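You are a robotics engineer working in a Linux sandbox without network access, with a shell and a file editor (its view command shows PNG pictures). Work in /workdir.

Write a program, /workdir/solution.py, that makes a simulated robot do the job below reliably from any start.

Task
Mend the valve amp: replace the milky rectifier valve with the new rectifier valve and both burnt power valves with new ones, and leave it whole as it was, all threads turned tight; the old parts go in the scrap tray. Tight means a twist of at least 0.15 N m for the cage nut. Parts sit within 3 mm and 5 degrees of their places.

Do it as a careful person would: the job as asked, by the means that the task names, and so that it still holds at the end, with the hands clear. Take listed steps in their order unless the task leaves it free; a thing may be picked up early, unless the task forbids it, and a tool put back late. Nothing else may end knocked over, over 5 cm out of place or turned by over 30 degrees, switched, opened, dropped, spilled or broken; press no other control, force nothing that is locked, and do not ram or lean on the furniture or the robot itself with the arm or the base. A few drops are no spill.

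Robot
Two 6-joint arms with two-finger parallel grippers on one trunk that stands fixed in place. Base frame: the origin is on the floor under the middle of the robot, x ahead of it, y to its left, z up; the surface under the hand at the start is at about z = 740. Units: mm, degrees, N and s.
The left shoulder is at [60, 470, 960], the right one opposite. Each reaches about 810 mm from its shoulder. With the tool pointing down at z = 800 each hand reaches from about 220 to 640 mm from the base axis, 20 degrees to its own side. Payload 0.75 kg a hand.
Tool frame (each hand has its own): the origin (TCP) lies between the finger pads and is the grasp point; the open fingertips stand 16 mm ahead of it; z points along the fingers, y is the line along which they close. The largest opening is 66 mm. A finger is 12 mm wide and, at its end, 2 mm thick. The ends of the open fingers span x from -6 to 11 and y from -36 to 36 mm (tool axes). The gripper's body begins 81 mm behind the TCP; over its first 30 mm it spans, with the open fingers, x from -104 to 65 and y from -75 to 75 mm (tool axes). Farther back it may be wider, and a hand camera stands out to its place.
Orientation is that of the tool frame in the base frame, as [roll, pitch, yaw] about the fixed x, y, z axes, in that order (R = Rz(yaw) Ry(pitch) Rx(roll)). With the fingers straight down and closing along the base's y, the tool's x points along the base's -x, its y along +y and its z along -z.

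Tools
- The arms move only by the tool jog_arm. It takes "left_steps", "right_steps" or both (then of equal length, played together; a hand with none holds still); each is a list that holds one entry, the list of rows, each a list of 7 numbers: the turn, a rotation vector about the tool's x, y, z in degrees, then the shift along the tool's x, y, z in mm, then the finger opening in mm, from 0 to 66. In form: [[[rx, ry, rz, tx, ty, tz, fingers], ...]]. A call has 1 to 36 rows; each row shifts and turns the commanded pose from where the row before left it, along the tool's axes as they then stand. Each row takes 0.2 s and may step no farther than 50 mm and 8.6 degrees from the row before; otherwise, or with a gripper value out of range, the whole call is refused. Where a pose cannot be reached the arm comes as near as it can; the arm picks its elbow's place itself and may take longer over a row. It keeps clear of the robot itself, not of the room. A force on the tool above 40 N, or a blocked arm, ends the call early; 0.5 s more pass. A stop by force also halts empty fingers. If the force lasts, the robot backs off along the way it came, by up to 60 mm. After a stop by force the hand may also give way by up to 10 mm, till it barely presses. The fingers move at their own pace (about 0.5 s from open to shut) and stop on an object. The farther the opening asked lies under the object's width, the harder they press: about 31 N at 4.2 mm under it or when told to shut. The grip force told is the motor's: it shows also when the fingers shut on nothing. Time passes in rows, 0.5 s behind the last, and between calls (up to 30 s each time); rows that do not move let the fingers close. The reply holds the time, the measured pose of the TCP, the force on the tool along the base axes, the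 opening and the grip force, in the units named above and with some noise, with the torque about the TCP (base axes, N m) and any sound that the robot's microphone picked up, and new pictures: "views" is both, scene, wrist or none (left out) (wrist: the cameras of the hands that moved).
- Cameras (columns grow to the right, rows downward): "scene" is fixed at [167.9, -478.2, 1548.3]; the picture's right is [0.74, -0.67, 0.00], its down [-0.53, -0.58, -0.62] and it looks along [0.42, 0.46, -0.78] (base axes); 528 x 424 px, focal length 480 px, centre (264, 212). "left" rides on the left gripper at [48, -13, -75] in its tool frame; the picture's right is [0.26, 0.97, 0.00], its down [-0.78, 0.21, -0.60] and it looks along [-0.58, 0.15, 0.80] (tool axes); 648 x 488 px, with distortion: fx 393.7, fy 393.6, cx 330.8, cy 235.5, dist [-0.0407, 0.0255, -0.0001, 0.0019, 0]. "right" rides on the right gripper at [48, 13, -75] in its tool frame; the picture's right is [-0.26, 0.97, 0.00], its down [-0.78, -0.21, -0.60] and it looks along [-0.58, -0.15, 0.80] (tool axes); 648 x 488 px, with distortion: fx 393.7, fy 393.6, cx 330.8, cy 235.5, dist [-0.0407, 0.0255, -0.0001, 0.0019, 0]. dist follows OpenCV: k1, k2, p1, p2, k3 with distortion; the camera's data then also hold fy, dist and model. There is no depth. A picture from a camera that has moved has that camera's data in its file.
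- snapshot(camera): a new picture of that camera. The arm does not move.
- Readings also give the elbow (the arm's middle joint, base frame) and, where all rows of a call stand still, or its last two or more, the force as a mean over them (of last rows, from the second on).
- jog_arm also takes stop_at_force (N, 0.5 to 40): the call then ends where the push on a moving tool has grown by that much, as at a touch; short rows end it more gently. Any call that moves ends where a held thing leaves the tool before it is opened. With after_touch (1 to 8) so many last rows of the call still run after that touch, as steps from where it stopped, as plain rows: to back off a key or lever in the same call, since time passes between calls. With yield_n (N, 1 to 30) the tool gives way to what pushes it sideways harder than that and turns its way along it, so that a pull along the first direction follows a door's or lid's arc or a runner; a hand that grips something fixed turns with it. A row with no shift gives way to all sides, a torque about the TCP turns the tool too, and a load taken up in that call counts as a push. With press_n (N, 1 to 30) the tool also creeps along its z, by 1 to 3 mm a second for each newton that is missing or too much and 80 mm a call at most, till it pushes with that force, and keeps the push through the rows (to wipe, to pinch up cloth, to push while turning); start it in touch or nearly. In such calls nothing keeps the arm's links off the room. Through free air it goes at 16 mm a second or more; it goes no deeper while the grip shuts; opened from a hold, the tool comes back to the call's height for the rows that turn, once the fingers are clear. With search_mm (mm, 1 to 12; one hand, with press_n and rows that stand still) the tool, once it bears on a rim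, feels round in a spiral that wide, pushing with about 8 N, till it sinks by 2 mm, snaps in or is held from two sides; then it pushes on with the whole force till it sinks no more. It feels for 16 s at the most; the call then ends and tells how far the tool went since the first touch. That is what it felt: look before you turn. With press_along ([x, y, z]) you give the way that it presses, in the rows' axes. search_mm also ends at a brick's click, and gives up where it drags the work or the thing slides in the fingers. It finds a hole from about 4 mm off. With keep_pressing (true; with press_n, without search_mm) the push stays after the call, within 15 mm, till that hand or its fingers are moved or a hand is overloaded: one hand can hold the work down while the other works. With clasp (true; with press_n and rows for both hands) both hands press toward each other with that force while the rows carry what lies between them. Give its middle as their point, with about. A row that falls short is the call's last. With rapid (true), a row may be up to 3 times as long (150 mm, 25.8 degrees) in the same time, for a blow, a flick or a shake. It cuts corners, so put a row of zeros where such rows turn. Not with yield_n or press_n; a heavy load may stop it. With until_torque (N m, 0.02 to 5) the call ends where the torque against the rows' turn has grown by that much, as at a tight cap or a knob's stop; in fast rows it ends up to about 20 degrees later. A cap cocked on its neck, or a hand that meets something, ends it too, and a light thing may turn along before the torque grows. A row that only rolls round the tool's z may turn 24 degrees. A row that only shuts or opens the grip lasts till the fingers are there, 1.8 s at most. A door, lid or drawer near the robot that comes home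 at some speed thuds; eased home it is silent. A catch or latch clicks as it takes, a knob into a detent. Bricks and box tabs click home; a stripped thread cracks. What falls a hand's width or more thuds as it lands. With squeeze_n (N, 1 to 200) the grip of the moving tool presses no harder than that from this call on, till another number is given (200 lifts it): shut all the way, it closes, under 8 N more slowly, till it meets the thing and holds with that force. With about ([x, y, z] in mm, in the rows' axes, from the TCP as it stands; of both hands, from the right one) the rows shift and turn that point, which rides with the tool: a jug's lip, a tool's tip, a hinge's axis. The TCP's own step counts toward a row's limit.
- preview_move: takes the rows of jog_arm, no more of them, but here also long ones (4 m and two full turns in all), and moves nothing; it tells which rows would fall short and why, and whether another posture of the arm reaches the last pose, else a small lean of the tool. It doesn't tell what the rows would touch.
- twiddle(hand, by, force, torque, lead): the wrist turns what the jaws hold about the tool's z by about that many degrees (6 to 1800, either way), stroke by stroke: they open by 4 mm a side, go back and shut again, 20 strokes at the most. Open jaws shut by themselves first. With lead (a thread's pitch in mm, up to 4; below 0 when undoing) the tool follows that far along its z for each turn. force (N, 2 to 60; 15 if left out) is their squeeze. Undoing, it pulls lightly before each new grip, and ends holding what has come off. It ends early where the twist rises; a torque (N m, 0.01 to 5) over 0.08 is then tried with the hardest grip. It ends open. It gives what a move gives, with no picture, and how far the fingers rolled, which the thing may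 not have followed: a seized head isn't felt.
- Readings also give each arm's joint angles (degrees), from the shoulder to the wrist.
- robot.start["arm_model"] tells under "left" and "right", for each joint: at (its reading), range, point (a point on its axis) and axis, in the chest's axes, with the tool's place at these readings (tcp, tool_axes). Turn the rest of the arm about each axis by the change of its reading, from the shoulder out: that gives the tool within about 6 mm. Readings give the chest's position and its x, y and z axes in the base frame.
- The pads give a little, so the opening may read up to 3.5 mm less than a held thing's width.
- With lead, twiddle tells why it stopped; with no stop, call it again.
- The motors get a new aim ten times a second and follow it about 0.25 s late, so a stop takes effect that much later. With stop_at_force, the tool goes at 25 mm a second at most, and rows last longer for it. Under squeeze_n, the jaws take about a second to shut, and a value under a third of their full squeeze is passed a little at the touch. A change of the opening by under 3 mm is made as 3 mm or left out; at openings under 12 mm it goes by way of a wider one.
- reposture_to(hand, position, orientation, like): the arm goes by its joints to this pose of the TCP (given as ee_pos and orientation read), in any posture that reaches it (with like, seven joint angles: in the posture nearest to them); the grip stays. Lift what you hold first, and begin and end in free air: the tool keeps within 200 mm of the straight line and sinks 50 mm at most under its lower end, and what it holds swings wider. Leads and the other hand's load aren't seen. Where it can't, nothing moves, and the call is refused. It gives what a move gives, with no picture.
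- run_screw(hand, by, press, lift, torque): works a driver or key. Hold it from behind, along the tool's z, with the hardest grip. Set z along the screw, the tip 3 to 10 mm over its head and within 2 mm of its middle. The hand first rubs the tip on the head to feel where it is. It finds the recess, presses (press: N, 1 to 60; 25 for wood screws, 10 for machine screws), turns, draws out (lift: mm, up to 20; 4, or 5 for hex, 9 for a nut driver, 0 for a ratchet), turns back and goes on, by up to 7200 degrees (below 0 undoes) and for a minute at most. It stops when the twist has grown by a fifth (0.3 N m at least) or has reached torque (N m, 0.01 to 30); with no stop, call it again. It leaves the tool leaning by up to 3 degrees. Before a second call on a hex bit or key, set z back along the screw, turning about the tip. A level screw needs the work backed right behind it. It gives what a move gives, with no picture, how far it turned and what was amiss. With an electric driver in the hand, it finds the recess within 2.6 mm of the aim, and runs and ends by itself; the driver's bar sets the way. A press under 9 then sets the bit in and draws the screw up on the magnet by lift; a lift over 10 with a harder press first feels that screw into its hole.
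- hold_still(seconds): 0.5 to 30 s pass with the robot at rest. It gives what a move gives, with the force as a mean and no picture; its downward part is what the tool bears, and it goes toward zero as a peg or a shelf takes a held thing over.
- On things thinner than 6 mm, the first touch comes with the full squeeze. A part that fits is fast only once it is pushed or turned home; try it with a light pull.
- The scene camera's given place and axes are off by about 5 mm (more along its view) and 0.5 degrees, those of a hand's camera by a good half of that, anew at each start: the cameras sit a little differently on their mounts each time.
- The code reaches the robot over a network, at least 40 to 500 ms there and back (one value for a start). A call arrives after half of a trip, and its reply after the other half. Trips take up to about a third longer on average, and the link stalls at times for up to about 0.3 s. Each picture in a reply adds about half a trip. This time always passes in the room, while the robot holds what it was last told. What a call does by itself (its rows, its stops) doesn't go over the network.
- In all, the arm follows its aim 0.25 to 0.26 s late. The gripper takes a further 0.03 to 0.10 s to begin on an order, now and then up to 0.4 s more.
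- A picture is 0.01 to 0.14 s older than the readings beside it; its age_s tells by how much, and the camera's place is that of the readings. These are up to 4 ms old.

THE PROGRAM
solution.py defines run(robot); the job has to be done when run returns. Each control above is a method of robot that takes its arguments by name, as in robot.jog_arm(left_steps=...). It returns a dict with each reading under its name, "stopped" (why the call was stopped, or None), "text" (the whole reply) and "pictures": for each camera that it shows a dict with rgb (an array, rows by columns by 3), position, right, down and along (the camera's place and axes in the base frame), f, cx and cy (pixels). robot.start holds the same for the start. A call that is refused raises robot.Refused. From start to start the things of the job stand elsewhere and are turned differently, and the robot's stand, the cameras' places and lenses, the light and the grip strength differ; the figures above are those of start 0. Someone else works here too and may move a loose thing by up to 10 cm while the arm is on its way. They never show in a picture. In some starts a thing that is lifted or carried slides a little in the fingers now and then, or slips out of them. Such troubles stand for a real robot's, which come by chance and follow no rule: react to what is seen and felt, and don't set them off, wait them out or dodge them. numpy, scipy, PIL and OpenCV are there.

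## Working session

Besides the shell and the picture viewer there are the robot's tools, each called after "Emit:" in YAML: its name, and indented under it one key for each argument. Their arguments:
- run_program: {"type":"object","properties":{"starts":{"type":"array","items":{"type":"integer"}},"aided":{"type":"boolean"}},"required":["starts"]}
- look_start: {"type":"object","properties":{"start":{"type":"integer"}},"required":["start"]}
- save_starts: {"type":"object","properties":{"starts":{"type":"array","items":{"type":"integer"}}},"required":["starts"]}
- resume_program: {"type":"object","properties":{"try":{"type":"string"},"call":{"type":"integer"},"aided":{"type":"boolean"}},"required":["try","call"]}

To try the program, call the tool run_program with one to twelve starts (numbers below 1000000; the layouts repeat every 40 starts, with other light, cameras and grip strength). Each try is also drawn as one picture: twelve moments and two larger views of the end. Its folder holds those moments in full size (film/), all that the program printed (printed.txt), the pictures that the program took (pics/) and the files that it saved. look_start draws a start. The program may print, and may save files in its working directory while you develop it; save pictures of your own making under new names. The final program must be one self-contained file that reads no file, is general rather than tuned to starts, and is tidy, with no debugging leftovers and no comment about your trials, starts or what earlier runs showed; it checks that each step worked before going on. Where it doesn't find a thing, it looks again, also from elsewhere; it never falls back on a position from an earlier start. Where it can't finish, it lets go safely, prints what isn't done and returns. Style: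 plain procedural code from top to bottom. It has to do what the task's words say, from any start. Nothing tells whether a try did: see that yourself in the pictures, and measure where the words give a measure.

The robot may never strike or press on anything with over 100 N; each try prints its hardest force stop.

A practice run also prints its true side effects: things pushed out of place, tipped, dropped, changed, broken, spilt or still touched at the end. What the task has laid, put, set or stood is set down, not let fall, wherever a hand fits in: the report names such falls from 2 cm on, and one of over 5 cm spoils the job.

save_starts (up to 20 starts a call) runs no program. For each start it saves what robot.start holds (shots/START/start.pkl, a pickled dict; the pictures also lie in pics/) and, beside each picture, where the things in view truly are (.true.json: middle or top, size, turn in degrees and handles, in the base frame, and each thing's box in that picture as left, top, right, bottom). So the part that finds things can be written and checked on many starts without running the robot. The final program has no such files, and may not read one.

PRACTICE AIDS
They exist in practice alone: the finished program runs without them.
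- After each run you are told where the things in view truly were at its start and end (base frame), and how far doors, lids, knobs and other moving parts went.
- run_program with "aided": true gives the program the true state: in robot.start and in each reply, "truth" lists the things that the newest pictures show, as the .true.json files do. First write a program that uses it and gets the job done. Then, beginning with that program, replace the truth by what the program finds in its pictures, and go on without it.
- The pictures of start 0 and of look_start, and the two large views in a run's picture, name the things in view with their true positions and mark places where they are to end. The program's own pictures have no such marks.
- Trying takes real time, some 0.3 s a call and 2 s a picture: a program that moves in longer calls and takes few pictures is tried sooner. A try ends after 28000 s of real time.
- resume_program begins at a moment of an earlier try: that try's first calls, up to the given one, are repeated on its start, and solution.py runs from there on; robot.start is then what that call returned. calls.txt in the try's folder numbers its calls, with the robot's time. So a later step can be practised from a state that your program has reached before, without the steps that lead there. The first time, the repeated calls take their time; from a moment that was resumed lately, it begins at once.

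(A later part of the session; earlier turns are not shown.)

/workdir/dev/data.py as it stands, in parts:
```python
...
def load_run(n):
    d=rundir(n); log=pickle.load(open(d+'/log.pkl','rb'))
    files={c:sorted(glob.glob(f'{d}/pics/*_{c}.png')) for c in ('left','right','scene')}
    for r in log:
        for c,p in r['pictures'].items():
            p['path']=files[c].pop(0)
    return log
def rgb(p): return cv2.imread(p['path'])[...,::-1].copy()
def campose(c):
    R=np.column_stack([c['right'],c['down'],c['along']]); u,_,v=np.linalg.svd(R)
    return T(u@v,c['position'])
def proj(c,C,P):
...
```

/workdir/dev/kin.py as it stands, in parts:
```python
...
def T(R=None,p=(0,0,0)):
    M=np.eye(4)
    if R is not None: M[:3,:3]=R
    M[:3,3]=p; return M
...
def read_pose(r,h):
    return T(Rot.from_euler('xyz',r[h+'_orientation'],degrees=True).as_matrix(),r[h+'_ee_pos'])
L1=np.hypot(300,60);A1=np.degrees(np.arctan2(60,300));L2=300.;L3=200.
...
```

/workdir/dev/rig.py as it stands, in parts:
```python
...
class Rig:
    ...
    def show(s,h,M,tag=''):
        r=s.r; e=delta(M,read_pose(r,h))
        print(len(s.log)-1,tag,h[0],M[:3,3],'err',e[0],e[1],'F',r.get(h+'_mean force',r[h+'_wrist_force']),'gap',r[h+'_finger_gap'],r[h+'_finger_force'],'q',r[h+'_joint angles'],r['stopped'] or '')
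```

View /workdir/v/m.png

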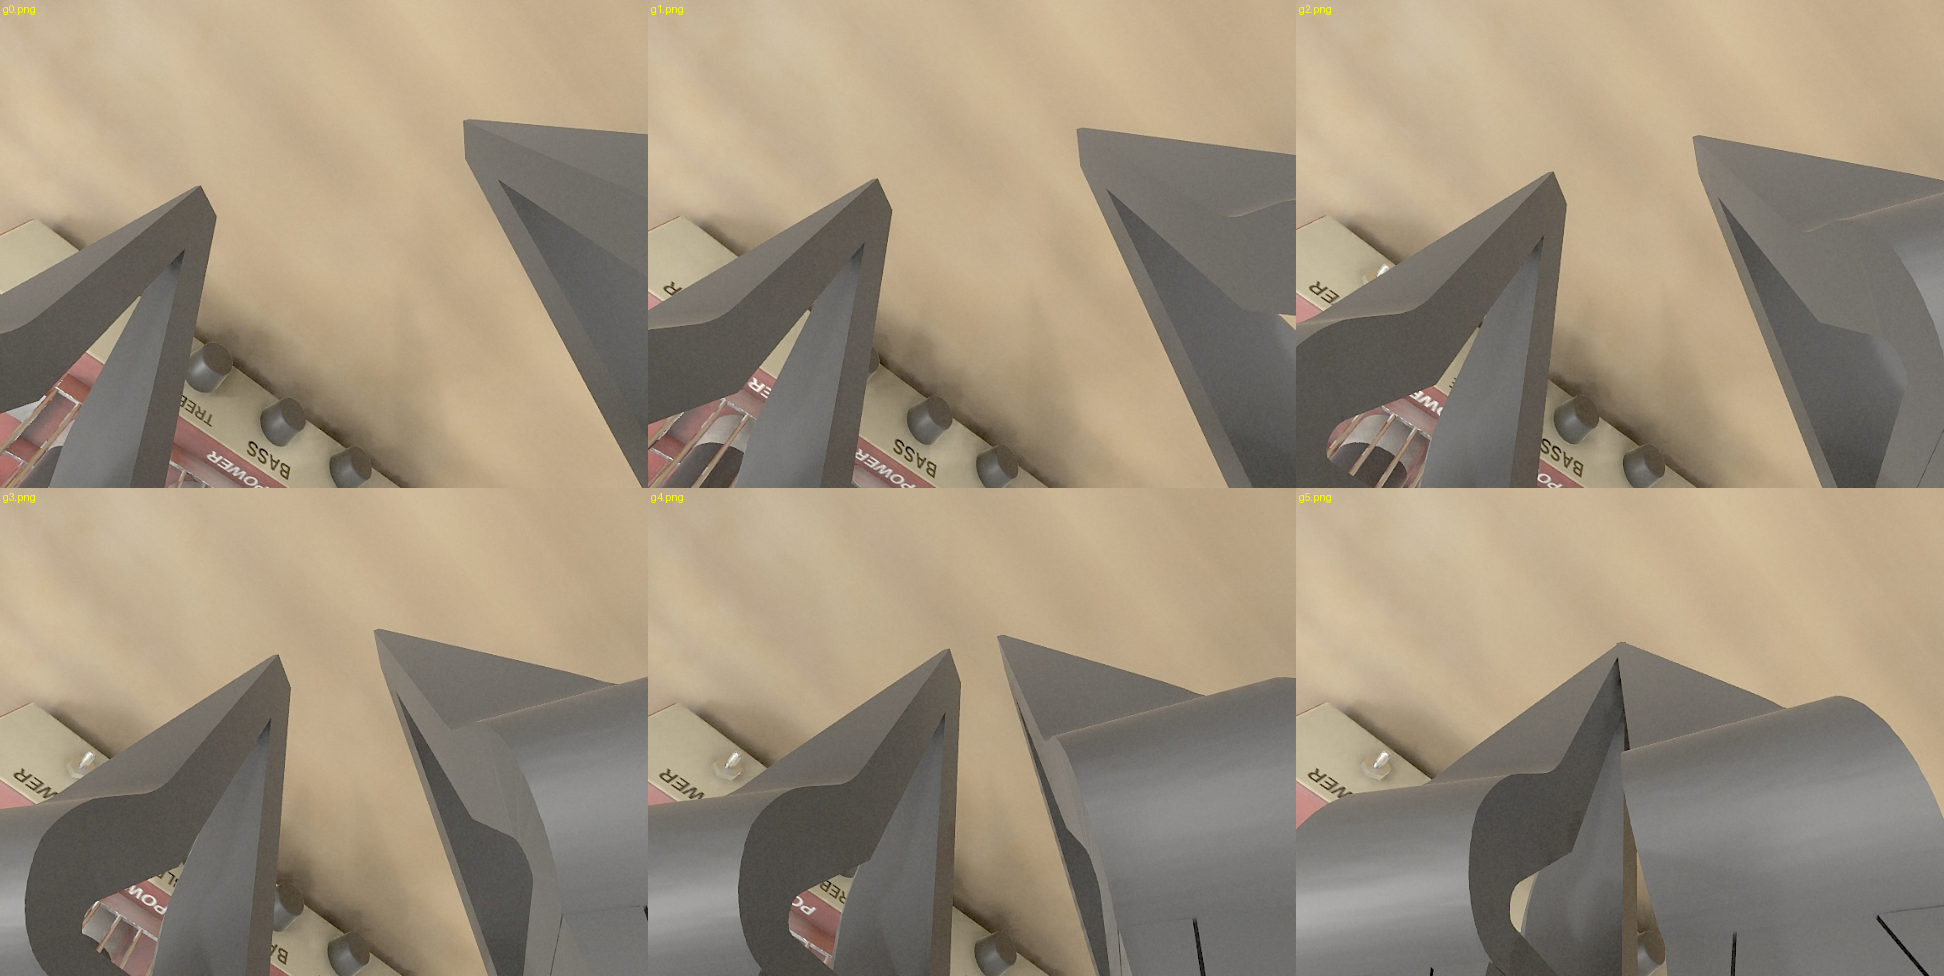

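```bash
cd /workdir; mkdir -p src; cat > src/a_geom.py <<'E'
import cv2
import numpy as np
from scipy.spatial import ConvexHull
from scipy.spatial.transform import Rotation

# ---------------------------------------------------------------- poses (4 x 4, mm and degrees)

inv = np.linalg.inv
norm = np.linalg.norm


def place(x=0.0, y=0.0, z=0.0):
    pose = np.eye(4)
    pose[:3, 3] = x, y, z
    return pose


def turn(x=0.0, y=0.0, z=0.0):
    """The pose of a rotation vector."""
    pose = np.eye(4)
    pose[:3, :3] = cv2.Rodrigues(np.radians([x, y, z], dtype=float))[0]
    return pose


def rotvec(matrix):
    return Rotation.from_matrix(matrix[:3, :3]).as_rotvec(degrees=True)


def shifted(pose, step):
    """The pose shifted and turned by six numbers in its own axes."""
    return pose @ place(*step[:3]) @ turn(*step[3:])


def carry(pose, points):
    return np.asarray(points, float) @ pose[:3, :3].T + pose[:3, 3]


def heading(pose):
    return np.degrees(np.arctan2(pose[1, 0], pose[0, 0]))


def lean(pose):
    return np.degrees(np.arccos(np.clip(pose[2, 2], -1, 1)))


def upright(x, y, z, yaw=0.0):
    return place(x, y, z) @ turn(z=yaw)


def hand_pose(x, y, z, way=0.0, tilt=0.0):
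    """Fingers down, then tilted so that they point toward the compass direction `way`."""
    return upright(x, y, z, way) @ turn(y=180 - tilt)


# ---------------------------------------------------------------- shapes: things are sets of convex parts

def part(points, look=None, solid=True):
    """A convex part. `look` tells how it differs from its surroundings in (light, red, yellow);
    (0, 0, 0) accepts any contrast, and a part without a look only hides what is behind it."""
    points = np.asarray(points, float)
    hull = ConvexHull(points)
    planes = hull.equations
    one, corner = np.divmod(np.arange(hull.neighbors.size), 3)
    two = hull.neighbors.ravel()
    crease = (one < two) & (norm(planes[one] - planes[two], axis=1) > 1e-6)
    one, two, corner = one[crease], two[crease], corner[crease]
    ends = np.stack([hull.simplices[one, (corner + 1) % 3], hull.simplices[one, (corner + 2) % 3]], 1)
    return dict(points=points, ends=ends, one=planes[one], two=planes[two], look=look,
                planes=np.unique(planes.round(6), axis=0) if solid else None)


def box(xs, ys, zs, rounding=0.0):
    """The corner points of a box, which may have rounded edges."""
    signs = np.array([(i, j, k) for i in (-1, 1) for j in (-1, 1) for k in (-1, 1)])
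    spans = np.array([xs, ys, zs], float)
    middle, half = spans.mean(1), np.ptp(spans, axis=1) / 2
    if not rounding:
        return middle + signs * half
    ways = np.array([(i, j, k) for i in (0, 1) for j in (0, 1) for k in (0, 1)][1:], float)
    ways /= norm(ways, axis=1)[:, None]
    return (middle + signs[:, None] * (half - rounding + rounding * ways)).reshape(-1, 3)


def turned(profile, x=0.0, y=0.0, sides=32):
    """The points of an upright round body, from its (height, radius) pairs."""
    angles = np.arange(sides) * 2 * np.pi / sides
    return np.array([(x + r * np.cos(a), y + r * np.sin(a), z) for z, r in profile for a in angles])


def dome(top, radius, height):
    return [(top - height + height * np.sin(a), radius * np.cos(a)) for a in np.radians([0, 18, 36, 54, 72, 85])]

E
cat > src/c_vision.py <<'E'
# ---------------------------------------------------------------- fitting shapes to pictures

def body(pose, spread, parts=(), parent=None):
    """Something whose pose is to be fitted. `spread` is the doubt about it along and about its own
    axes; with a parent, the pose is relative to that body."""
    return dict(pose=pose.copy(), spread=np.array(spread, float), parts=parts, parent=parent,
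                step=np.zeros(6), match=0.0, seen=0)


def own_pose(thing):
    return shifted(thing["pose"], thing["step"])


def world_pose(thing):
    pose = own_pose(thing)
    return pose if thing["parent"] is None else world_pose(thing["parent"]) @ pose


def camera_pose(picture):
    u, _, v = np.linalg.svd(np.column_stack([picture["right"], picture["down"], picture["along"]]))
    pose = place(*picture["position"])
    pose[:3, :3] = u @ v
    return pose


def project(picture, points):
    """Pixels of points given in the camera's axes."""
    depth = np.maximum(points[..., 2], 1.0)
    x, y = np.clip(points[..., 0] / depth, -3, 3), np.clip(points[..., 1] / depth, -3, 3)
    k1, k2, p1, p2, _ = picture.get("dist", np.zeros(5))
    r2 = x * x + y * y
    k = 1 + k1 * r2 + k2 * r2 * r2
    u = x * k + 2 * p1 * x * y + p2 * (r2 + 2 * x * x)
    v = y * k + p1 * (r2 + 2 * y * y) + 2 * p2 * x * y
    return np.stack([picture["f"] * u + picture["cx"] - 0.5,
                     picture.get("fy", picture["f"]) * v + picture["cy"] - 0.5], -1)


def shades(picture):
    """Per pixel: lightness, redness and yellowness, then the plain colours."""
    if "shades" not in picture:
        colour = cv2.GaussianBlur(picture["rgb"].astype(np.float32), (0, 0), 0.7)
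        r, g, b = np.moveaxis(colour, 2, 0)
        total = r + g + b + 40
        picture["shades"] = np.dstack([np.log(total), (r - 2 * g + b) / total, (g - b) / total]), colour
    return picture["shades"]


def hidden(shape, eye, points, margin):
    """Which of the points a convex part, grown by the margin, hides from the eye."""
    planes = shape["planes"]
    start = planes[:, :3] @ eye + planes[:, 3] - margin
    slope = (points - eye) @ planes[:, :3].T
    cross = -start / np.where(np.abs(slope) < 1e-9, 1e-9, slope)
    enter = np.where(slope < -1e-9, cross, 0).max(1)
    leave = np.where(slope < -1e-9, 1, cross).min(1)
    return enter < np.minimum(leave, 1)


def outline(shape, eye, spacing):
    """Points on a part's outline as seen from the eye, `spacing` radians apart, each with the way inward."""
    facing = [planes[:, :3] @ eye + planes[:, 3] > 0 for planes in (shape["one"], shape["two"])]
    a, b = shape["points"][shape["ends"][facing[0] != facing[1]].T]
    pieces = np.ceil(norm(b - a, axis=1) / 0.5).astype(int)
    edge = np.repeat(np.arange(len(a)), pieces)
    share = (np.arange(len(edge)) - np.repeat(np.cumsum(pieces) - pieces, pieces) + 0.5) / pieces[edge]
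    points = a[edge] + share[:, None] * (b - a)[edge]
    inward = np.cross(points - eye, (b - a)[edge])
    angle = norm(inward, axis=1) / pieces[edge] / norm(points - eye, axis=1) ** 2
    inward *= (np.sign(inward @ (shape["points"].mean(0) - eye)) / (norm(inward, axis=1) + 1e-9))[:, None]
    pick = np.diff(np.floor(np.cumsum(angle) / spacing + 0.5), prepend=0) > 0
    return points[pick], inward[pick]


def outlines(picture, camera, things, spacing=5.0, border=4):
    """For each thing, the points of its outline that the picture should show."""
    height, width = picture["rgb"].shape[:2]
    poses = [inv(world_pose(camera)) @ world_pose(thing) for thing in things]
    eyes = [inv(pose)[:3, 3] for pose in poses]
    found = []
    for thing, pose, eye in zip(things, poses, eyes):
        rims = [(shape, *outline(shape, eye, spacing / picture["f"])) for shape in thing["parts"] if shape["look"]]
        if not rims:
            continue
        points, inward = (np.concatenate([rim[k] for rim in rims]) for k in (1, 2))
        looks = np.concatenate([np.tile(shape["look"], (len(p), 1)) for shape, p, _ in rims]).astype(np.float32)
        ahead = carry(pose, points)
        pixels = project(picture, ahead)
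        keep = np.flatnonzero((ahead[:, 2] > 15) & (pixels > border).all(1)
                              & (pixels < (width - 1 - border, height - 1 - border)).all(1))
        for other, other_pose, other_eye in zip(things, poses, eyes):
            there = carry(inv(other_pose), ahead)
            for shape in other["parts"]:
                if shape["planes"] is not None and len(keep):
                    keep = keep[~hidden(shape, other_eye, there[keep], -0.3 if other is thing else 0.5)]
        if len(keep):
            normals = project(picture, carry(pose, points[keep] + 0.1 * inward[keep])) - pixels[keep]
            found.append(dict(picture=picture, camera=camera, thing=thing, points=points[keep], looks=looks[keep],
                              normals=normals / (norm(normals, axis=1)[:, None] + 1e-12)))
    return found


def rim_pixels(rim):
    return project(rim["picture"], carry(inv(world_pose(rim["camera"])) @ world_pose(rim["thing"]), rim["points"]))


def contrast(looks, slopes):
    """How strongly a change of shades, going inward, fits a look: about 1 for a faint edge."""
    signed = np.einsum("...k,...k", looks, slopes)
    return np.where(looks.any(-1), signed, norm(slopes * (1, 2, 2), axis=-1)) / 0.05


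def find_edges(rim, reach):
    """Looks across the outline for the edge that fits best; notes where it lies and how clear it is."""
    pixels, normals = rim_pixels(rim), rim["normals"]
    steps = np.arange(-reach - 3, reach + 4)
    line = pixels[:, None] + steps[:, None] * normals[:, None]
    along = normals[:, None, ::-1] * (1, -1)
    slopes = []
    for image in shades(rim["picture"]):
        profile = sum(cv2.remap(image, (line + k * along).astype(np.float32), None, cv2.INTER_LINEAR,
                                borderMode=cv2.BORDER_REPLICATE) for k in (-1.2, 0, 1.2)) / 3
        slopes.append((profile[:, 2:] - profile[:, :-2]) / 2)
    steps = steps[1:-1]
    strength = contrast(rim["looks"][:, None], slopes[0])
    peak = (strength >= np.roll(strength, 1, 1)) & (strength >= np.roll(strength, -1, 1)) & (np.abs(steps) <= reach)
    merit = np.sqrt(np.clip(strength, 0, 6)) * peak * np.exp(-(steps / reach) ** 2)
    rows, best = np.arange(len(pixels)), merit.argmax(1).clip(2, len(steps) - 3)
    clear = (strength * peak)[rows, best]
    sharp = norm(slopes[1], axis=2)
    best += np.stack([sharp[rows, best + k] for k in (-1, 0, 1)]).argmax(0) - 1
    before, here, after = (sharp[rows, best + k] for k in (-1, 0, 1))
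    offset = steps[best] + np.clip((before - after) / np.minimum(2 * (before - 2 * here + after), -1e-6), -0.6, 0.6)
    rim["edges"] = pixels + offset[:, None] * normals
    rim["clear"] = np.clip(clear * 2 - 1, 0, 1)


def misfit(rim):
    return ((rim_pixels(rim) - rim["edges"]) * rim["normals"]).sum(1)


def moving_parts(views):
    """The (body, axis) pairs that a fit may change."""
    bodies = {}
    for _, camera, things in views:
        for thing in (camera, *things):
            while thing is not None:
                bodies[id(thing)], thing = thing, thing["parent"]
    return [(thing, axis) for thing in bodies.values() for axis in np.flatnonzero(thing["spread"])]


def slopes_of(measure, free):
    """A measure, and its change per unit of doubt in each free axis."""
    value, columns = measure(), []
    for thing, axis in free:
        thing["step"][axis] += 0.01
        columns.append((measure() - value) * thing["spread"][axis] / 0.01)
        thing["step"][axis] -= 0.01
    return value, np.stack(columns, -1)


def refine(views, reaches=(10, 6, 4, 3, 2), spacing=5.0):
    """Moves the bodies of the (picture, camera, things) views till their outlines lie on edges.
    Each thing is told which share of its outline matches; the number of matching points is returned."""
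    free = moving_parts(views)
    rims = []
    for reach in reaches:
        rims = [rim for view in views for rim in outlines(*view, spacing)]
        if not rims:
            break
        for rim in rims:
            find_edges(rim, reach)
        clear = np.concatenate([rim["clear"] for rim in rims])
        if free:
            error, slopes = slopes_of(lambda: np.concatenate([misfit(rim) for rim in rims]), free)
            known = np.array([thing["step"][axis] / thing["spread"][axis] for thing, axis in free])
            change = np.zeros(len(free))
            for scale in reach * np.array([0.6, 0.4, 0.3, 0.25, 0.25]):
                weights = clear / (1 + ((error + slopes @ change) / scale) ** 2) ** 2 / (1 + scale) ** 2
                change = -np.linalg.solve(slopes.T * weights @ slopes + np.eye(len(free)),
                                          slopes.T @ (weights * error) + known)
            for (thing, axis), amount in zip(free, change):
                thing["step"][axis] += amount * thing["spread"][axis]
    total = 0.0
    for thing in {id(thing): thing for view in views for thing in view[2]}.values():
        hits = [rim["clear"] * (np.abs(misfit(rim)) < 1.2) for rim in rims if rim["thing"] is thing]
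        hits = np.concatenate(hits) if hits else np.zeros(0)
        thing["seen"], thing["match"] = len(hits), hits.sum() / max(len(hits), 1)
        total += hits.sum()
    return total


def gradients(picture, blur):
    key = "gradients", blur
    if key not in picture:
        image = cv2.GaussianBlur(shades(picture)[0], (0, 0), blur)
        picture[key] = np.stack(np.gradient(image, axis=(1, 0)), 2) * blur
    return picture[key]


def agreement(picture, blur, pixels, normals, looks):
    """For each set of outline pixels, how well it lies on fitting edges of the blurred picture."""
    height, width = picture["rgb"].shape[:2]
    u, v = np.moveaxis(np.rint(pixels).astype(int), -1, 0)
    inside = (u >= 0) & (u < width) & (v >= 0) & (v < height)
    change = gradients(picture, blur)[v.clip(0, height - 1), u.clip(0, width - 1)]
    across = change[..., 0, :] * normals[..., :1] + change[..., 1, :] * normals[..., 1:]
    along = change[..., 0, :] * normals[..., 1:] - change[..., 1, :] * normals[..., :1]
    strength = contrast(looks, across) - 0.5 * np.abs(contrast(looks, along))
    return (inside * np.tanh(np.maximum(strength, 0) / 2)).sum(-1)


def search(views, tries=5):
    """Like refine, but from farther off: scatters guesses over the bodies' doubt and refines the best."""
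    free = moving_parts(views)
    rims = [rim for view in views for rim in outlines(*view, 11.0)]
    if not rims:
        return refine(views)
    motions = [slopes_of(lambda: rim_pixels(rim), free) for rim in rims]
    dice = np.random.default_rng(0)
    start = np.array([thing["step"][axis] / thing["spread"][axis] for thing, axis in free])
    guesses = dice.normal(size=(5000, len(free))) - start
    for blur, kept, jitter in ((6, 150, 0.3), (6, 100, 0.15), (3, 60, 0.08), (3, 40, 0)):
        merit = -0.5 * ((guesses + start) ** 2).sum(1)
        for rim, (pixels, slopes) in zip(rims, motions):
            merit += agreement(rim["picture"], blur, pixels + np.einsum("ijk,gk->gij", slopes, guesses),
                               rim["normals"].astype(np.float32), rim["looks"])
        guesses = guesses[np.argsort(-merit)[:kept]]
        if jitter:
            guesses = np.concatenate([guesses, (guesses + jitter * dice.normal(size=(15, *guesses.shape))).reshape(-1, len(free))])
    slopes = np.concatenate([slopes.reshape(-1, len(free)) for _, slopes in motions])
    chosen = [np.zeros(len(free))]
    for guess in guesses:
        if len(chosen) <= tries and all(np.abs(slopes @ (guess - other)).mean() > 3 for other in chosen):
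            chosen.append(guess)
    results = []
    for guess in chosen:
        for (thing, axis), amount in zip(free, guess + start):
            thing["step"][axis] = amount * thing["spread"][axis]
        merit = refine(views, (10, 5, 3), 8.0)
        steps = np.array([thing["step"][axis] / thing["spread"][axis] for thing, axis in free])
        results.append((merit - 0.5 * steps @ steps, steps))
    for (thing, axis), amount in zip(free, max(results, key=lambda result: result[0])[1]):
        thing["step"][axis] = amount * thing["spread"][axis]
    return refine(views, (4, 3, 2))

E
cat > build.sh <<'E'
#!/bin/sh
cd /workdir; cat src/*.py > dev/main.py
E
chmod +x build.sh; ./build.sh
cat > dev/viz.py <<'E'
import main as m, cv2, numpy as np
from data import load_run, load_pic, rgb, rundir
def draw(view,scale=1,rot=True,gamma=.75,text='',crop=None):
    pic,cam,things=view
    im=((pic['rgb'][...,::-1]/255.)**gamma*255).astype('uint8')
    im=cv2.resize(im,None,fx=scale,fy=scale,interpolation=cv2.INTER_CUBIC)
    for rim in m.outlines(pic,cam,things,4.0 if scale<2 else 3.):
        m.find_edges(rim,2); ok=rim['clear']*(abs(m.misfit(rim))<1.2)>.3
        for p,o in zip(m.rim_pixels(rim),ok):
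            cv2.circle(im,tuple(int(a) for a in np.rint(((p+.5)*scale-.5)*16)),16,(0,255,0) if o else (255,0,255),-1,cv2.LINE_AA,4)
    if crop is not None:
        c=m.project(pic,m.carry(m.inv(m.world_pose(cam)),np.array(crop[0],float)))*scale; w=crop[1]
        im=cv2.getRectSubPix(im,(w,w),(float(round(c[0])),float(round(c[1]))))
    if rot and 'dist' in pic: im=im[::-1,::-1].copy()
    cv2.putText(im,text,(4,14),0,.5,(0,255,255),1,cv2.LINE_AA)
    return im
def sheet(ims,cols=3,out='/workdir/v/m.png'):
    h=max(i.shape[0] for i in ims);w=max(i.shape[1] for i in ims);cols=min(cols,len(ims))
    M=np.zeros((h*((len(ims)+cols-1)//cols),w*cols,3),'uint8')
    for k,i in enumerate(ims): M[k//cols*h:k//cols*h+i.shape[0],k%cols*w:k%cols*w+i.shape[1]]=i
    cv2.imwrite(out,M)
def pic_of(r,h):
    p=dict(r['pictures'][h]); 
    if 'rgb' not in p: p['rgb']=rgb(p)
    return p
def read(r,h):
    P=m.place(*r[h+'_ee_pos']); P[:3,:3]=m.Rotation.from_euler('xyz',r[h+'_orientation'],degrees=True).as_matrix(); return P
def fitdims(make,dims,names,rounds=(4,3,2,2),sig=3.):
    """make(dims) sets the parts of all bodies and returns the views; fits named dims and all free poses"""
    for reach in rounds:
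        views=make(dims); free=m.moving_parts(views)
        rims=[r for v in views for r in m.outlines(*v,4.)]
        for r in rims: m.find_edges(r,reach)
        # which part and which weights each point belongs to
        for r in rims:
            own=[]
            for P in r['points']: own.append(None)
            A=np.concatenate([s['points'][s['ends'][:,0]] for s in r['thing']['parts']]);B=np.concatenate([s['points'][s['ends'][:,1]] for s in r['thing']['parts']])
            off=np.cumsum([0]+[len(s['points']) for s in r['thing']['parts']])
            E=np.concatenate([s['ends']+o for s,o in zip(r['thing']['parts'],off)])
            D=B-A;L=(D*D).sum(1)+1e-12
            t=np.clip(((r['points'][:,None]-A)*D).sum(2)/L,0,1)
            d=np.linalg.norm(r['points'][:,None]-A-t[...,None]*D,axis=2);k=d.argmin(1)
            r['ij']=E[k];r['t']=t[np.arange(len(k)),k][:,None]
        def setpts():
            for r in rims:
                P=np.concatenate([s['points'] for s in r['thing']['parts']])
                r['points']=P[r['ij'][:,0]]*(1-r['t'])+P[r['ij'][:,1]]*r['t']
        meas=lambda: np.concatenate([m.misfit(r) for r in rims])
        e=meas(); cols=[]
        offs=np.cumsum([0]+[len(r['points']) for r in rims])
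        def dep(t,b):
            while t is not None:
                if t is b: return True
                t=t['parent']
            return False
        for b,a in free:
            b['step'][a]+=.01; c=np.zeros(len(e))
            for r,o,o2 in zip(rims,offs,offs[1:]):
                if dep(r['camera'],b) or dep(r['thing'],b): c[o:o2]=(m.misfit(r)-e[o:o2])*b['spread'][a]/.01
            b['step'][a]-=.01; cols.append(c)
        for n in names:
            d=dict(dims);d[n]+=.02;make(d);setpts();cols.append((meas()-e)/.02*sig)
        make(dims);setpts()
        J=np.array(cols).T;clear=np.concatenate([r['clear'] for r in rims])
        known=np.r_[[b['step'][a]/b['spread'][a] for b,a in free],np.zeros(len(names))];x=np.zeros(J.shape[1])
        for sc in reach*np.array([.6,.4,.3,.25,.25,.25]):
            w=clear/(1+((e+J@x)/sc)**2)**2;H=J.T*w@J+np.eye(len(x));x=-np.linalg.solve(H,J.T@(w*e)+known)
        for (b,a),v in zip(free,x): b['step'][a]+=v*b['spread'][a]
        for n,v in zip(names,x[len(free):]): dims[n]+=v*sig
        sd=np.sqrt(np.diag(np.linalg.inv(H)))[len(free):]*sig
        res=e+J@x
    print('inl',(clear*(abs(res)<1.2)).sum()/len(e),'mad',np.median(abs(res[clear>.5])))
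    print(', '.join(f'{n}={dims[n]:.2f}({s:.2f})' for n,s in zip(names,sd)))
    return make(dims)
E
cat > dev/fing.py <<'E'
from viz import *
import pickle
np.set_printoptions(precision=2,suppress=True,linewidth=200)
def fingers(d,gap):
    out=[]
    for s in (-1,1):
        pts=[(x,s*(gap/2+y),z) for x,y,z in [(d['xa'],d['y0'],d['zt']),(d['xb'],d['y0'],d['zt']),(d['xa'],d['y0']+d['ty'],d['zt']),(d['xb'],d['y0']+d['ty'],d['zt']),
             (d['xc'],d['y1'],-30),(d['xd'],d['y1'],-30),(d['xc'],d['y2'],-30),(d['xd'],d['y2'],-30)]]
        out.append(m.part(pts,(-1,0,-2)))
        out.append(m.part(m.box((-40,40),(s*(gap/2-1),s*(gap/2+45)),(-60,-27))))
    return out
d=dict(xa=-5,xb=5,xc=-22,xd=22,y0=0.,y1=0.,y2=20,ty=2,zt=16)
items=[]
log=load_run(7)
mounts={}
for r in log[1:]:
    for h in r['pictures']:
        p=pic_of(r,h)
        if r[h+'_finger_gap']<20: continue
        if h not in mounts: mounts[h]=m.body(m.inv(read(r,h))@m.camera_pose(p),[2,2,2,.3,.3,.3]); print(mounts[h]['pose'])
        items.append((p,mounts[h],m.body(np.eye(4),np.zeros(6)),r[h+'_finger_gap']))
def make(d):
    for p,c,b,g in items: b['parts']=fingers(d,g)
    return [(p,c,[b]) for p,c,b,g in items]
if __name__=='__main__':
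    v=make(d)
    sheet([draw(v[i],rot=False) for i in (0,3,4,7)],2)
E
cd dev; python3 fing.py
```

```text
[[  0.26  -0.78  -0.58  48.06]
 [  0.97   0.21   0.15 -11.74]
 [  0.    -0.6    0.8  -73.93]
 [  0.     0.     0.     1.  ]]
[[ -0.26  -0.78  -0.58  48.79]
 [  0.97  -0.2   -0.15  12.77]
 [  0.    -0.6    0.8  -74.71]
 [  0.     0.     0.     1.  ]]
```

View /workdir/v/m.png

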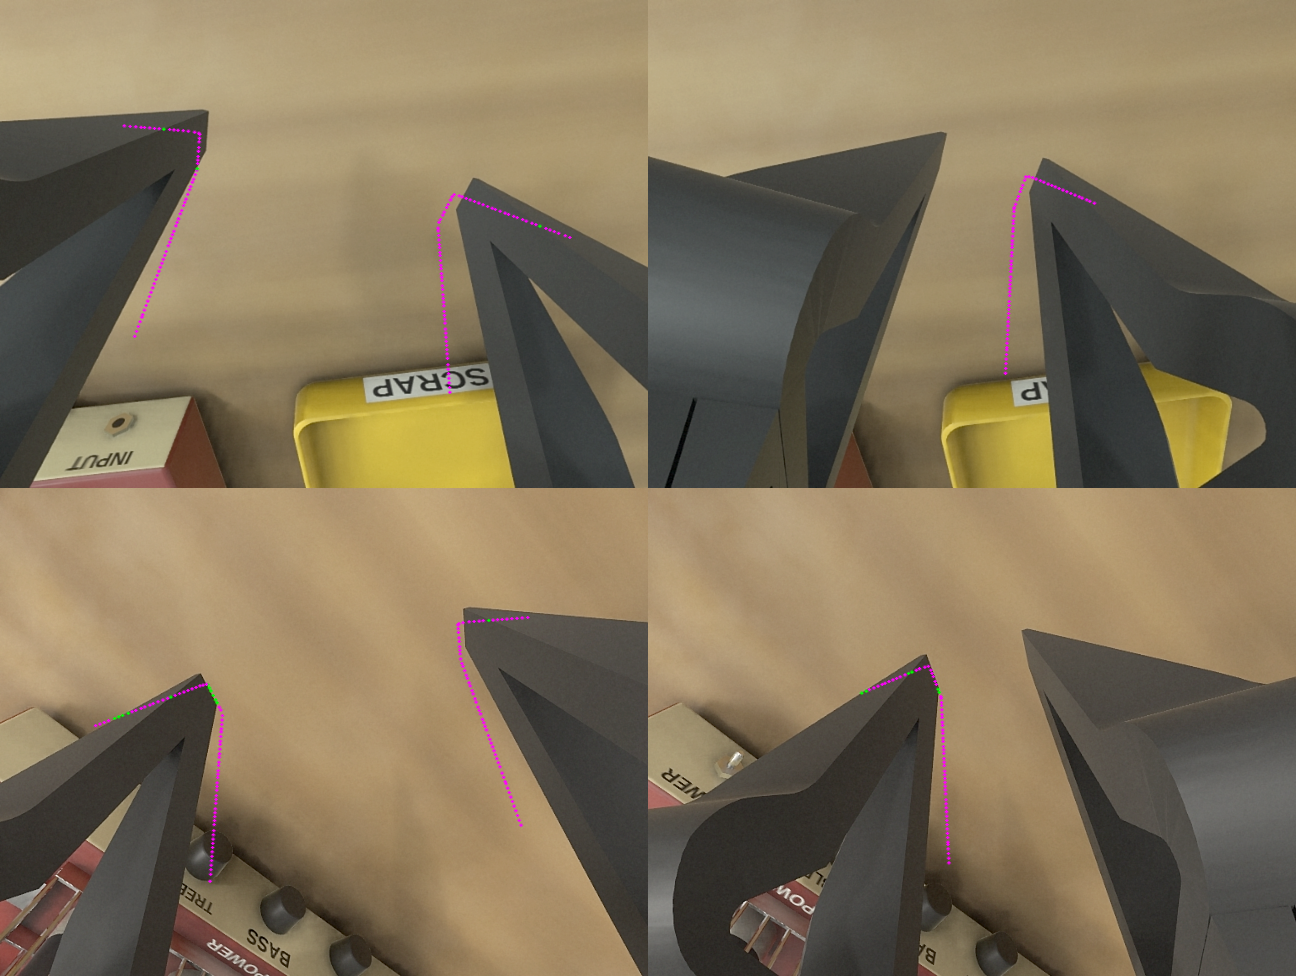

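```bash
cd /workdir/dev; cat > fing2.py <<'E'
from fing import *
import fing
def fingers(d,gap):
    out=[]
    for s in (-1,1):
        pts=[(x,s*(gap/2+y),z) for x,y,z in [(d['xa'],d['y0'],d['zt']),(d['xb'],d['y0'],d['zt']),(d['xa'],d['y0']+d['ty'],d['zt']),(d['xb'],d['y0']+d['ty'],d['zt']),
             (d['xc'],d['y1'],-30),(d['xd'],d['y1'],-30),(d['xc'],d['y2'],-30),(d['xd'],d['y2'],-30)]]
        out.append(m.part(pts,(-1,0,-2)))
        out.append(m.part(m.box((-40,40),(s*(gap/2+5),s*(gap/2+45)),(-60,-33))))
    return out
fing.fingers=fingers
d.update(y1=4,xb=6,xa=-4,y2=23)
names=['xa','xb','xc','xd','y0','y1','y2','ty','zt']
v=fitdims(make,d,names,rounds=(30,20,12,8,5,3,2))
for h in mounts: print(mounts[h]['step'])
ims=[draw(v[i],rot=False) for i in (0,3,4,7)]
import time
res=[]
for s in range(40):
    r=pickle.load(open(f'../shots/{s}/start.pkl','rb'))
    for h in ('left','right'):
        p=r['pictures'][h];M=m.inv(read(r,h))@m.camera_pose(p)
        c=m.body(M,[2,2,2,.3,.3,.3]);b=m.body(np.eye(4),np.zeros(6),fingers(d,66.1))
        t=time.time();m.search([(p,c,[b])])
        W=m.world_pose(c);res.append(np.r_[M[:3,3],W[:3,3],m.rotvec(M),c['step'][3:],b['match'],time.time()-t])
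        if b['match']>.6: items.append((p,c,b,66.1))
res=np.array(res)
for k in (0,1): print(res[k::2].mean(0),'\n',res[k::2].std(0))
print(np.sort(res[:,-2]))
v=fitdims(make,d,names,rounds=(3,2,2))
print(np.mean([m.world_pose(c)[:3,3]-c['pose'][:3,3] for p,c,b,g in items],0),np.std([m.world_pose(c)[:3,3]-c['pose'][:3,3] for p,c,b,g in items],0))
sheet(ims,2)
E
python3 fing2.py
```

```text
[[  0.26  -0.78  -0.58  48.06]
 [  0.97   0.21   0.15 -11.74]
 [  0.    -0.6    0.8  -73.93]
 [  0.     0.     0.     1.  ]]
[[ -0.26  -0.78  -0.58  48.79]
 [  0.97  -0.2   -0.15  12.77]
 [  0.    -0.6    0.8  -74.71]
 [  0.     0.     0.     1.  ]]
inl 0.9482307201745559 mad 0.07587985756771187
xa=0.63(1.05), xb=10.57(1.05), xc=-16.53(1.04), xd=19.64(1.05), y0=-0.12(0.04), y1=4.64(0.05), y2=23.12(0.51), ty=1.96(0.18), zt=16.95(0.23)
[-2.27 -1.37  2.33 -0.11  0.05  0.  ]
[-1.08 -2.55  2.41  0.1  -0.03 -0.06]
[ 48.21 -13.   -73.62  49.94 -12.88 -73.69 -31.13 -23.98  72.44   0.07   0.09   0.04   0.89   0.17] 
 [0.7  0.67 0.23 1.94 1.85 2.23 0.07 0.07 0.05 0.08 0.09 0.15 0.03 0.01]
[ 48.19  12.94 -75.02  49.09  12.76 -71.83 -25.66 -33.38 100.79   0.12  -0.07   0.02   0.72   0.17] 
 [0.48 0.44 0.18 1.62 1.43 2.07 0.05 0.06 0.06 0.08 0.08 0.15 0.08 0.01]
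[0.43 0.5  0.58 0.65 0.65 0.66 0.67 0.67 0.67 0.67 0.67 0.67 0.69 0.7  0.7  0.7  0.71 0.72 0.72 0.73 0.73 0.73 0.73 0.74 0.75 0.75 0.75 0.75 0.76 0.76 0.77 0.78 0.78 0.79 0.8  0.8  0.8  0.81 0.82
 0.82 0.83 0.84 0.84 0.85 0.85 0.86 0.86 0.86 0.87 0.87 0.87 0.87 0.88 0.88 0.88 0.88 0.89 0.89 0.89 0.9  0.9  0.91 0.91 0.91 0.91 0.91 0.91 0.92 0.92 0.92 0.92 0.92 0.92 0.93 0.93 0.94 0.94 0.94
 0.95 0.95]
inl 0.8258344310623686 mad 0.07993672298577745
xa=-0.98(0.23), xb=9.03(0.23), xc=-17.35(0.24), xd=18.63(0.24), y0=-0.01(0.03), y1=4.45(0.04), y2=21.55(0.16), ty=1.73(0.06), zt=16.65(0.12)
[-0.09 -0.2   1.08] [1.92 1.57 2.69]
```

View /workdir/v/m.png

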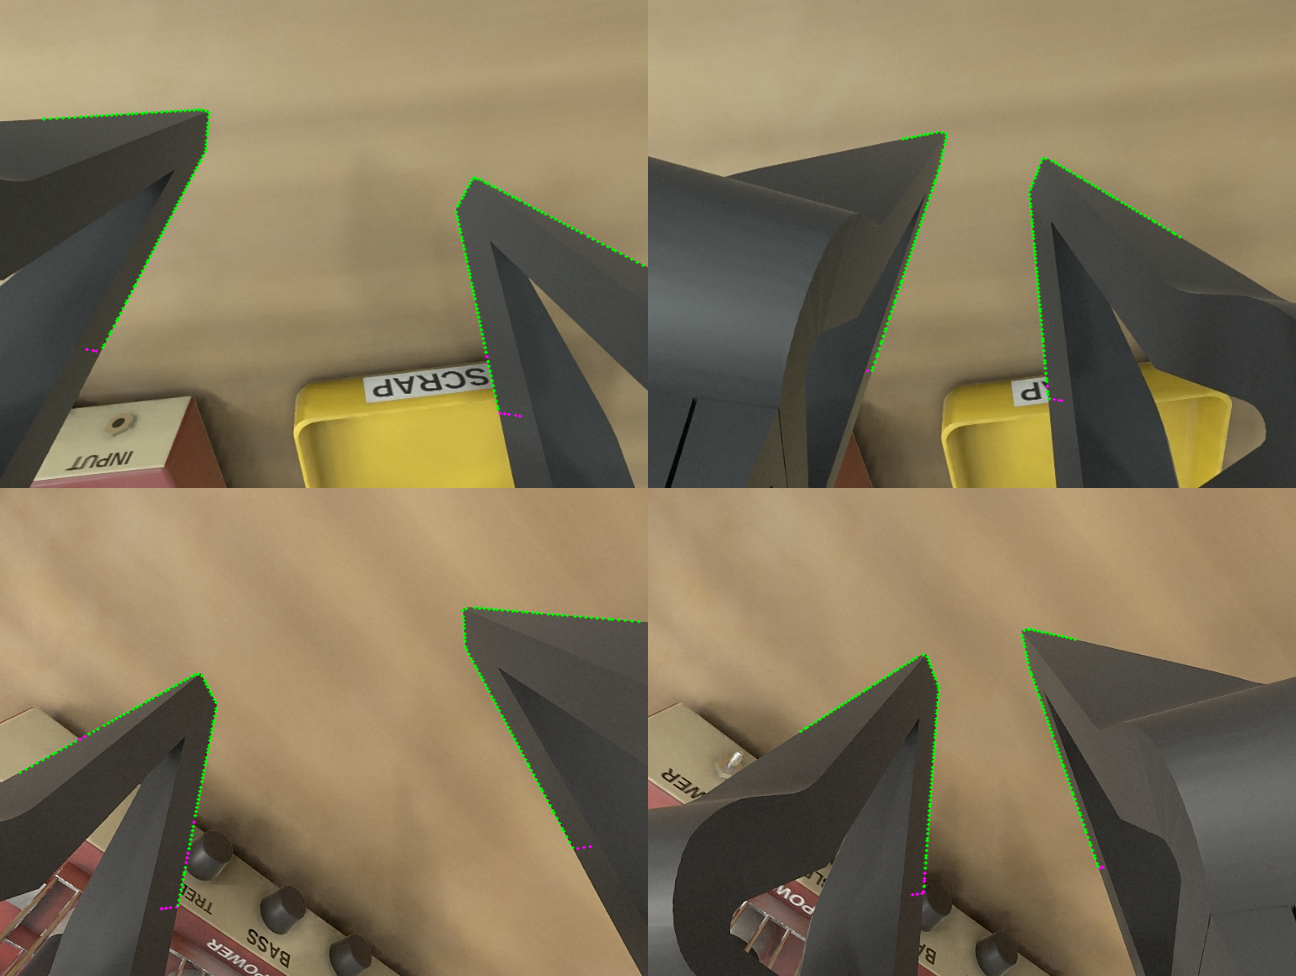

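```bash
cd /workdir/dev; cat > models.py <<'E'
from viz import *
import pickle
np.set_printoptions(precision=2,suppress=True,linewidth=200)
from main import part,box,turned,dome
ANY=(0,0,0);RED=(0,3,0);DARK=(-1,-1,-1);WHITE=(1,-2,0);BRASS=(0,-1,3)
D=dict(xf=-44,xb=136,hy=150,zb=6,top=54,rr=2,pf=-44.5,phy=148,pz0=8,pz1=52,
 t1x0=77,t1x1=110,t1y0=72,t1y1=138,t1z=120,t2x0=80,t2x1=110,t2y0=-135,t2y1=-78,t2z=110,
 b1x=60,b1y0=76,b1y1=134,b1z0=58,b1z1=114,b2x=62,b2y0=-130,b2y1=-82,b2z0=58,b2z1=106,br=8,
 c1x=105,c1y=32,c1z=107,c1r=14,c2x=105,c2y=-7,c2z=103,c2r=12,c3x=105,c3y=-44,c3z=103,c3r=12,
 sr=14,sz=68,kz=26,ky=52,kr=10,kr2=8.5,kx=-58,
 gx=29,gy=92,gz=102,gz0=96,hx=6,hy_=28,hz0=103,hz1=120,hr=3,tw=11.5,tl=135,tz=3,
 nr=12,nz0=6,nz1=18,nc=8,nh=3,pr=3,pz=70,
 pbr=16,pbz=32,pgr=14.5,rbr=17.5,rbz=34,rgr=16,por=7,poz0=36,poz1=60,pdz=66,ror=7,roz0=38,roz1=66,rdz=73,
 hl=94,hw=28,hh=16,hs=64)
try: D.update(pickle.load(open('/workdir/dev/dims.pkl','rb')))
except FileNotFoundError: pass
def disc(x,y,z,r,look): return part(turned([(z-.1,r),(z,r)],x,y),look,solid=False)
def knob(d,y):
    P=turned([(-d['xf'],d['kr']),(-d['kx'],d['kr2'])]); return np.c_[-P[:,2],P[:,0]+y,P[:,1]+d['kz']]
def amp(d):
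    g=type('D',(),d)
    o=[part(box((g.xf,g.xb),(-g.hy,g.hy),(g.zb,g.top),g.rr),None),
       part(box((g.xf+1,g.xb),(-g.hy,g.hy),(g.zb,g.top),g.rr),RED,solid=False),
       part(box((g.pf,g.pf+.1),(-g.phy,g.phy),(g.pz0,g.pz1)),(1,-2,1),solid=False)]
    for k in '12':
        o.append(part(box((d[f't{k}x0'],d[f't{k}x1']),(d[f't{k}y0'],d[f't{k}y1']),(g.top,d[f't{k}z']),1),DARK))
        o.append(part(box((d[f'b{k}x'],d[f't{k}x0']+10),(d[f'b{k}y0'],d[f'b{k}y1']),(d[f'b{k}z0'],d[f'b{k}z1']),g.br),DARK))
    for k in '123':
        x,y,z,r=(d['c'+k+a] for a in 'xyzr')
        o+=[disc(x,y,z,r,WHITE),part(turned([(g.top,r),(z,r)],x,y,12))]
    for y in (57,0,-57): o.append(part(turned([(g.top,g.sr),(g.sz,g.sr)],0,y),WHITE))
    for y in (-g.ky,0,g.ky): o.append(part(knob(d,y),(-1,0,-1)))
    return o
def cage(d):
    g=type('D',(),d)
    return [part(box((-g.gx,g.gx),(-g.gy,g.gy),(g.gz-.1,g.gz)),(1,0,0),solid=False),
      part(box((-g.hx,g.hx),(-g.hy_,g.hy_),(g.hz0,g.hz1),g.hr),DARK),
      part(box((-g.tw,g.tw),(g.gy-10,g.tl),(g.tz-.1,g.tz)),WHITE,solid=False),part(box((-g.tw,g.tw),(-g.tl,10-g.gy),(g.tz-.1,g.tz)),WHITE,solid=False),
      part(box((-g.gx+1,g.gx-1),(-g.gy+1,g.gy-1),(0,g.gz-1)))]
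def nut(d):
    g=type('D',(),d)
    return [part(turned([(g.nz0,g.nr),(g.nz1,g.nr)]),BRASS),disc(0,0,g.nz1,g.nh,(-1,0,0))]
def valve(d,k,new=True):
    H={'p':82,'r':90}[k];br,bz,gr=d[k+'br'],d[k+'bz'],d[k+'gr']
    o=[part(turned([(12,br),(bz,br)]),DARK if k=='p' else (-1,2,-1))]
    if new:
        o+=[part(turned([(d[k+'dz'],gr)]+dome(H,gr,d.get(k+'dh',gr))[1:]),ANY),part(turned([(d[k+'oz0'],d[k+'or']),(d[k+'oz1'],d[k+'or'])]),(-1,0,0))]
    else: o.append(part(turned([(bz,gr)]+dome(H,gr,d.get(k+'dh',gr))),DARK if k=='p' else WHITE))
    return o
def holder(d):
    g=type('D',(),d)
    return [part(box((-g.hl,g.hl),(-g.hw,g.hw),(0,g.hh)),ANY)]
def fingers(gap,look=None):
    out=[]
    for s in (-1,1):
        out.append(part([(x,s*(gap/2+y),z) for xs,ys,z in (((-1,9),(0,1.7),16),((-17.4,18.6),(4.45,21.55),-30.65)) for x in xs for y in ys],look))
        out.append(part([(x,s*(gap/2+y),z) for xs,ys,z in (((-17.4,19),(4,23),-27),((-28,36),(6,36),-42),((-28,36),(6,45),-80)) for x in xs for y in ys]))
    return out
def handview(r,h,mount):
    p=pic_of(r,h); return p
E
cat > amp1.py <<'E'
from models import *
log=load_run(5); cams=pickle.load(open('cams0.pkl','rb'))
A=m.place(501,-50,740); Z=np.zeros(6)
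B=dict(amp=m.body(A,Z),cage=m.body(A@m.place(z=54),Z),nut=m.body(A@m.place(0,-124,57),Z),holder=m.body(m.upright(484.3,-301.7,740,13),[.5,.5,0,0,0,.5]))
for i,(k,y) in enumerate((('r',57),('p',0),('p',-57))):
    B['old%d'%i]=m.body(A@m.place(0,y,56),Z)
    B['new%d'%i]=m.body(m.place(64-64*i,0,4),Z,parent=B['holder'])
def setparts(d):
    B['amp']['parts']=amp(d);B['cage']['parts']=cage(d);B['nut']['parts']=nut(d);B['holder']['parts']=holder(d)
    for i,k in enumerate('rpp'): B['old%d'%i]['parts']=valve(d,k,False);B['new%d'%i]['parts']=valve(d,k)
setparts(D)
items={}
mount={}
for r in log:
    for h in r['pictures']:
        if h=='scene': continue
        p=pic_of(r,h);key=p['path'].split('/')[-1][:3]+h[0]
        M=m.inv(read(r,h))@m.camera_pose(p)
        if h not in mount:
            c=m.body(M,[2,2,2,.3,.3,.3]);b=m.body(np.eye(4),Z,fingers(66.1,(-1,0,-2)));m.search([(p,c,[b])]);mount[h]=m.world_pose(c)
        if __name__=='__main__': print(key,M[:3,3],m.rotvec(M))
        items[key]=(p,r,h)
def mkview(key,C,spread=(5,5,5,2,2,2)):
    p,r,h=items[key]
    cam=m.body(C,spread); f=m.body(m.inv(mount[h]),Z,fingers(r[h+'_finger_gap']),parent=cam)
    return (p,cam,[f]+list(B.values()))
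if __name__=='__main__':
    V={k:mkview(k,cams[k[:3]]) for k in items if k[:3] in cams}
    sheet([draw(V[k],text=k) for k in ('002r','009r','011r','014r','078l','082l')])
E
python3 amp1.py
```

```text
000r [ 48.83  12.26 -74.86] [-25.68 -33.3  100.85]
000l [ 47.31 -12.23 -73.5 ] [-31.14 -23.92  72.46]
002r [ 48.64  12.38 -75.03] [-25.67 -33.27 100.84]
003r [ 48.72  12.63 -75.16] [-25.66 -33.27 100.78]
005r [ 48.61  12.76 -75.13] [-25.58 -33.28 100.83]
006r [ 48.76  12.34 -74.81] [-25.67 -33.29 100.82]
007r [ 48.82  12.1  -74.97] [-25.67 -33.3  100.84]
009r [ 48.93  12.56 -75.37] [-25.61 -33.28 100.85]
010r [ 48.67  12.48 -75.22] [-25.67 -33.25 100.78]
011r [ 48.73  13.   -74.97] [-25.66 -33.31 100.82]
013r [ 48.39  13.09 -75.27] [-25.71 -33.33 100.77]
014r [ 48.44  13.21 -75.11] [-25.75 -33.38 100.82]
015r [ 48.75  12.85 -75.34] [-25.71 -33.34 100.86]
017r [ 48.53  12.92 -75.31] [-25.68 -33.31 100.81]
018r [ 48.63  12.65 -74.93] [-25.61 -33.29 100.82]
020r [ 48.97  12.63 -75.07] [-25.61 -33.34 100.84]
021r [ 48.71  12.28 -75.27] [-25.69 -33.26 100.85]
022r [ 48.67  13.51 -75.13] [-25.77 -33.28 100.79]
024r [ 48.8   12.43 -74.9 ] [-25.72 -33.29 100.79]
025r [ 48.73  12.16 -75.17] [-25.66 -33.34 100.77]
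076l [ 47.41 -11.82 -73.85] [-31.07 -23.93  72.45]
078l [ 47.83 -11.86 -73.57] [-31.09 -23.96  72.41]
079l [ 47.9  -12.07 -73.36] [-31.05 -23.92  72.46]
080l [ 48.36 -11.87 -73.58] [-31.14 -23.94  72.46]
082l [ 48.97 -12.12 -73.53] [-31.09 -23.94  72.4 ]
083l [ 49.14 -11.99 -73.85] [-31.07 -24.04  72.42]
084l [ 48.46 -11.88 -73.44] [-31.11 -23.89  72.4 ]
086l [ 47.43 -12.03 -73.78] [-31.1  -23.87  72.43]
087l [ 47.58 -11.93 -73.73] [-31.15 -23.93  72.48]
```

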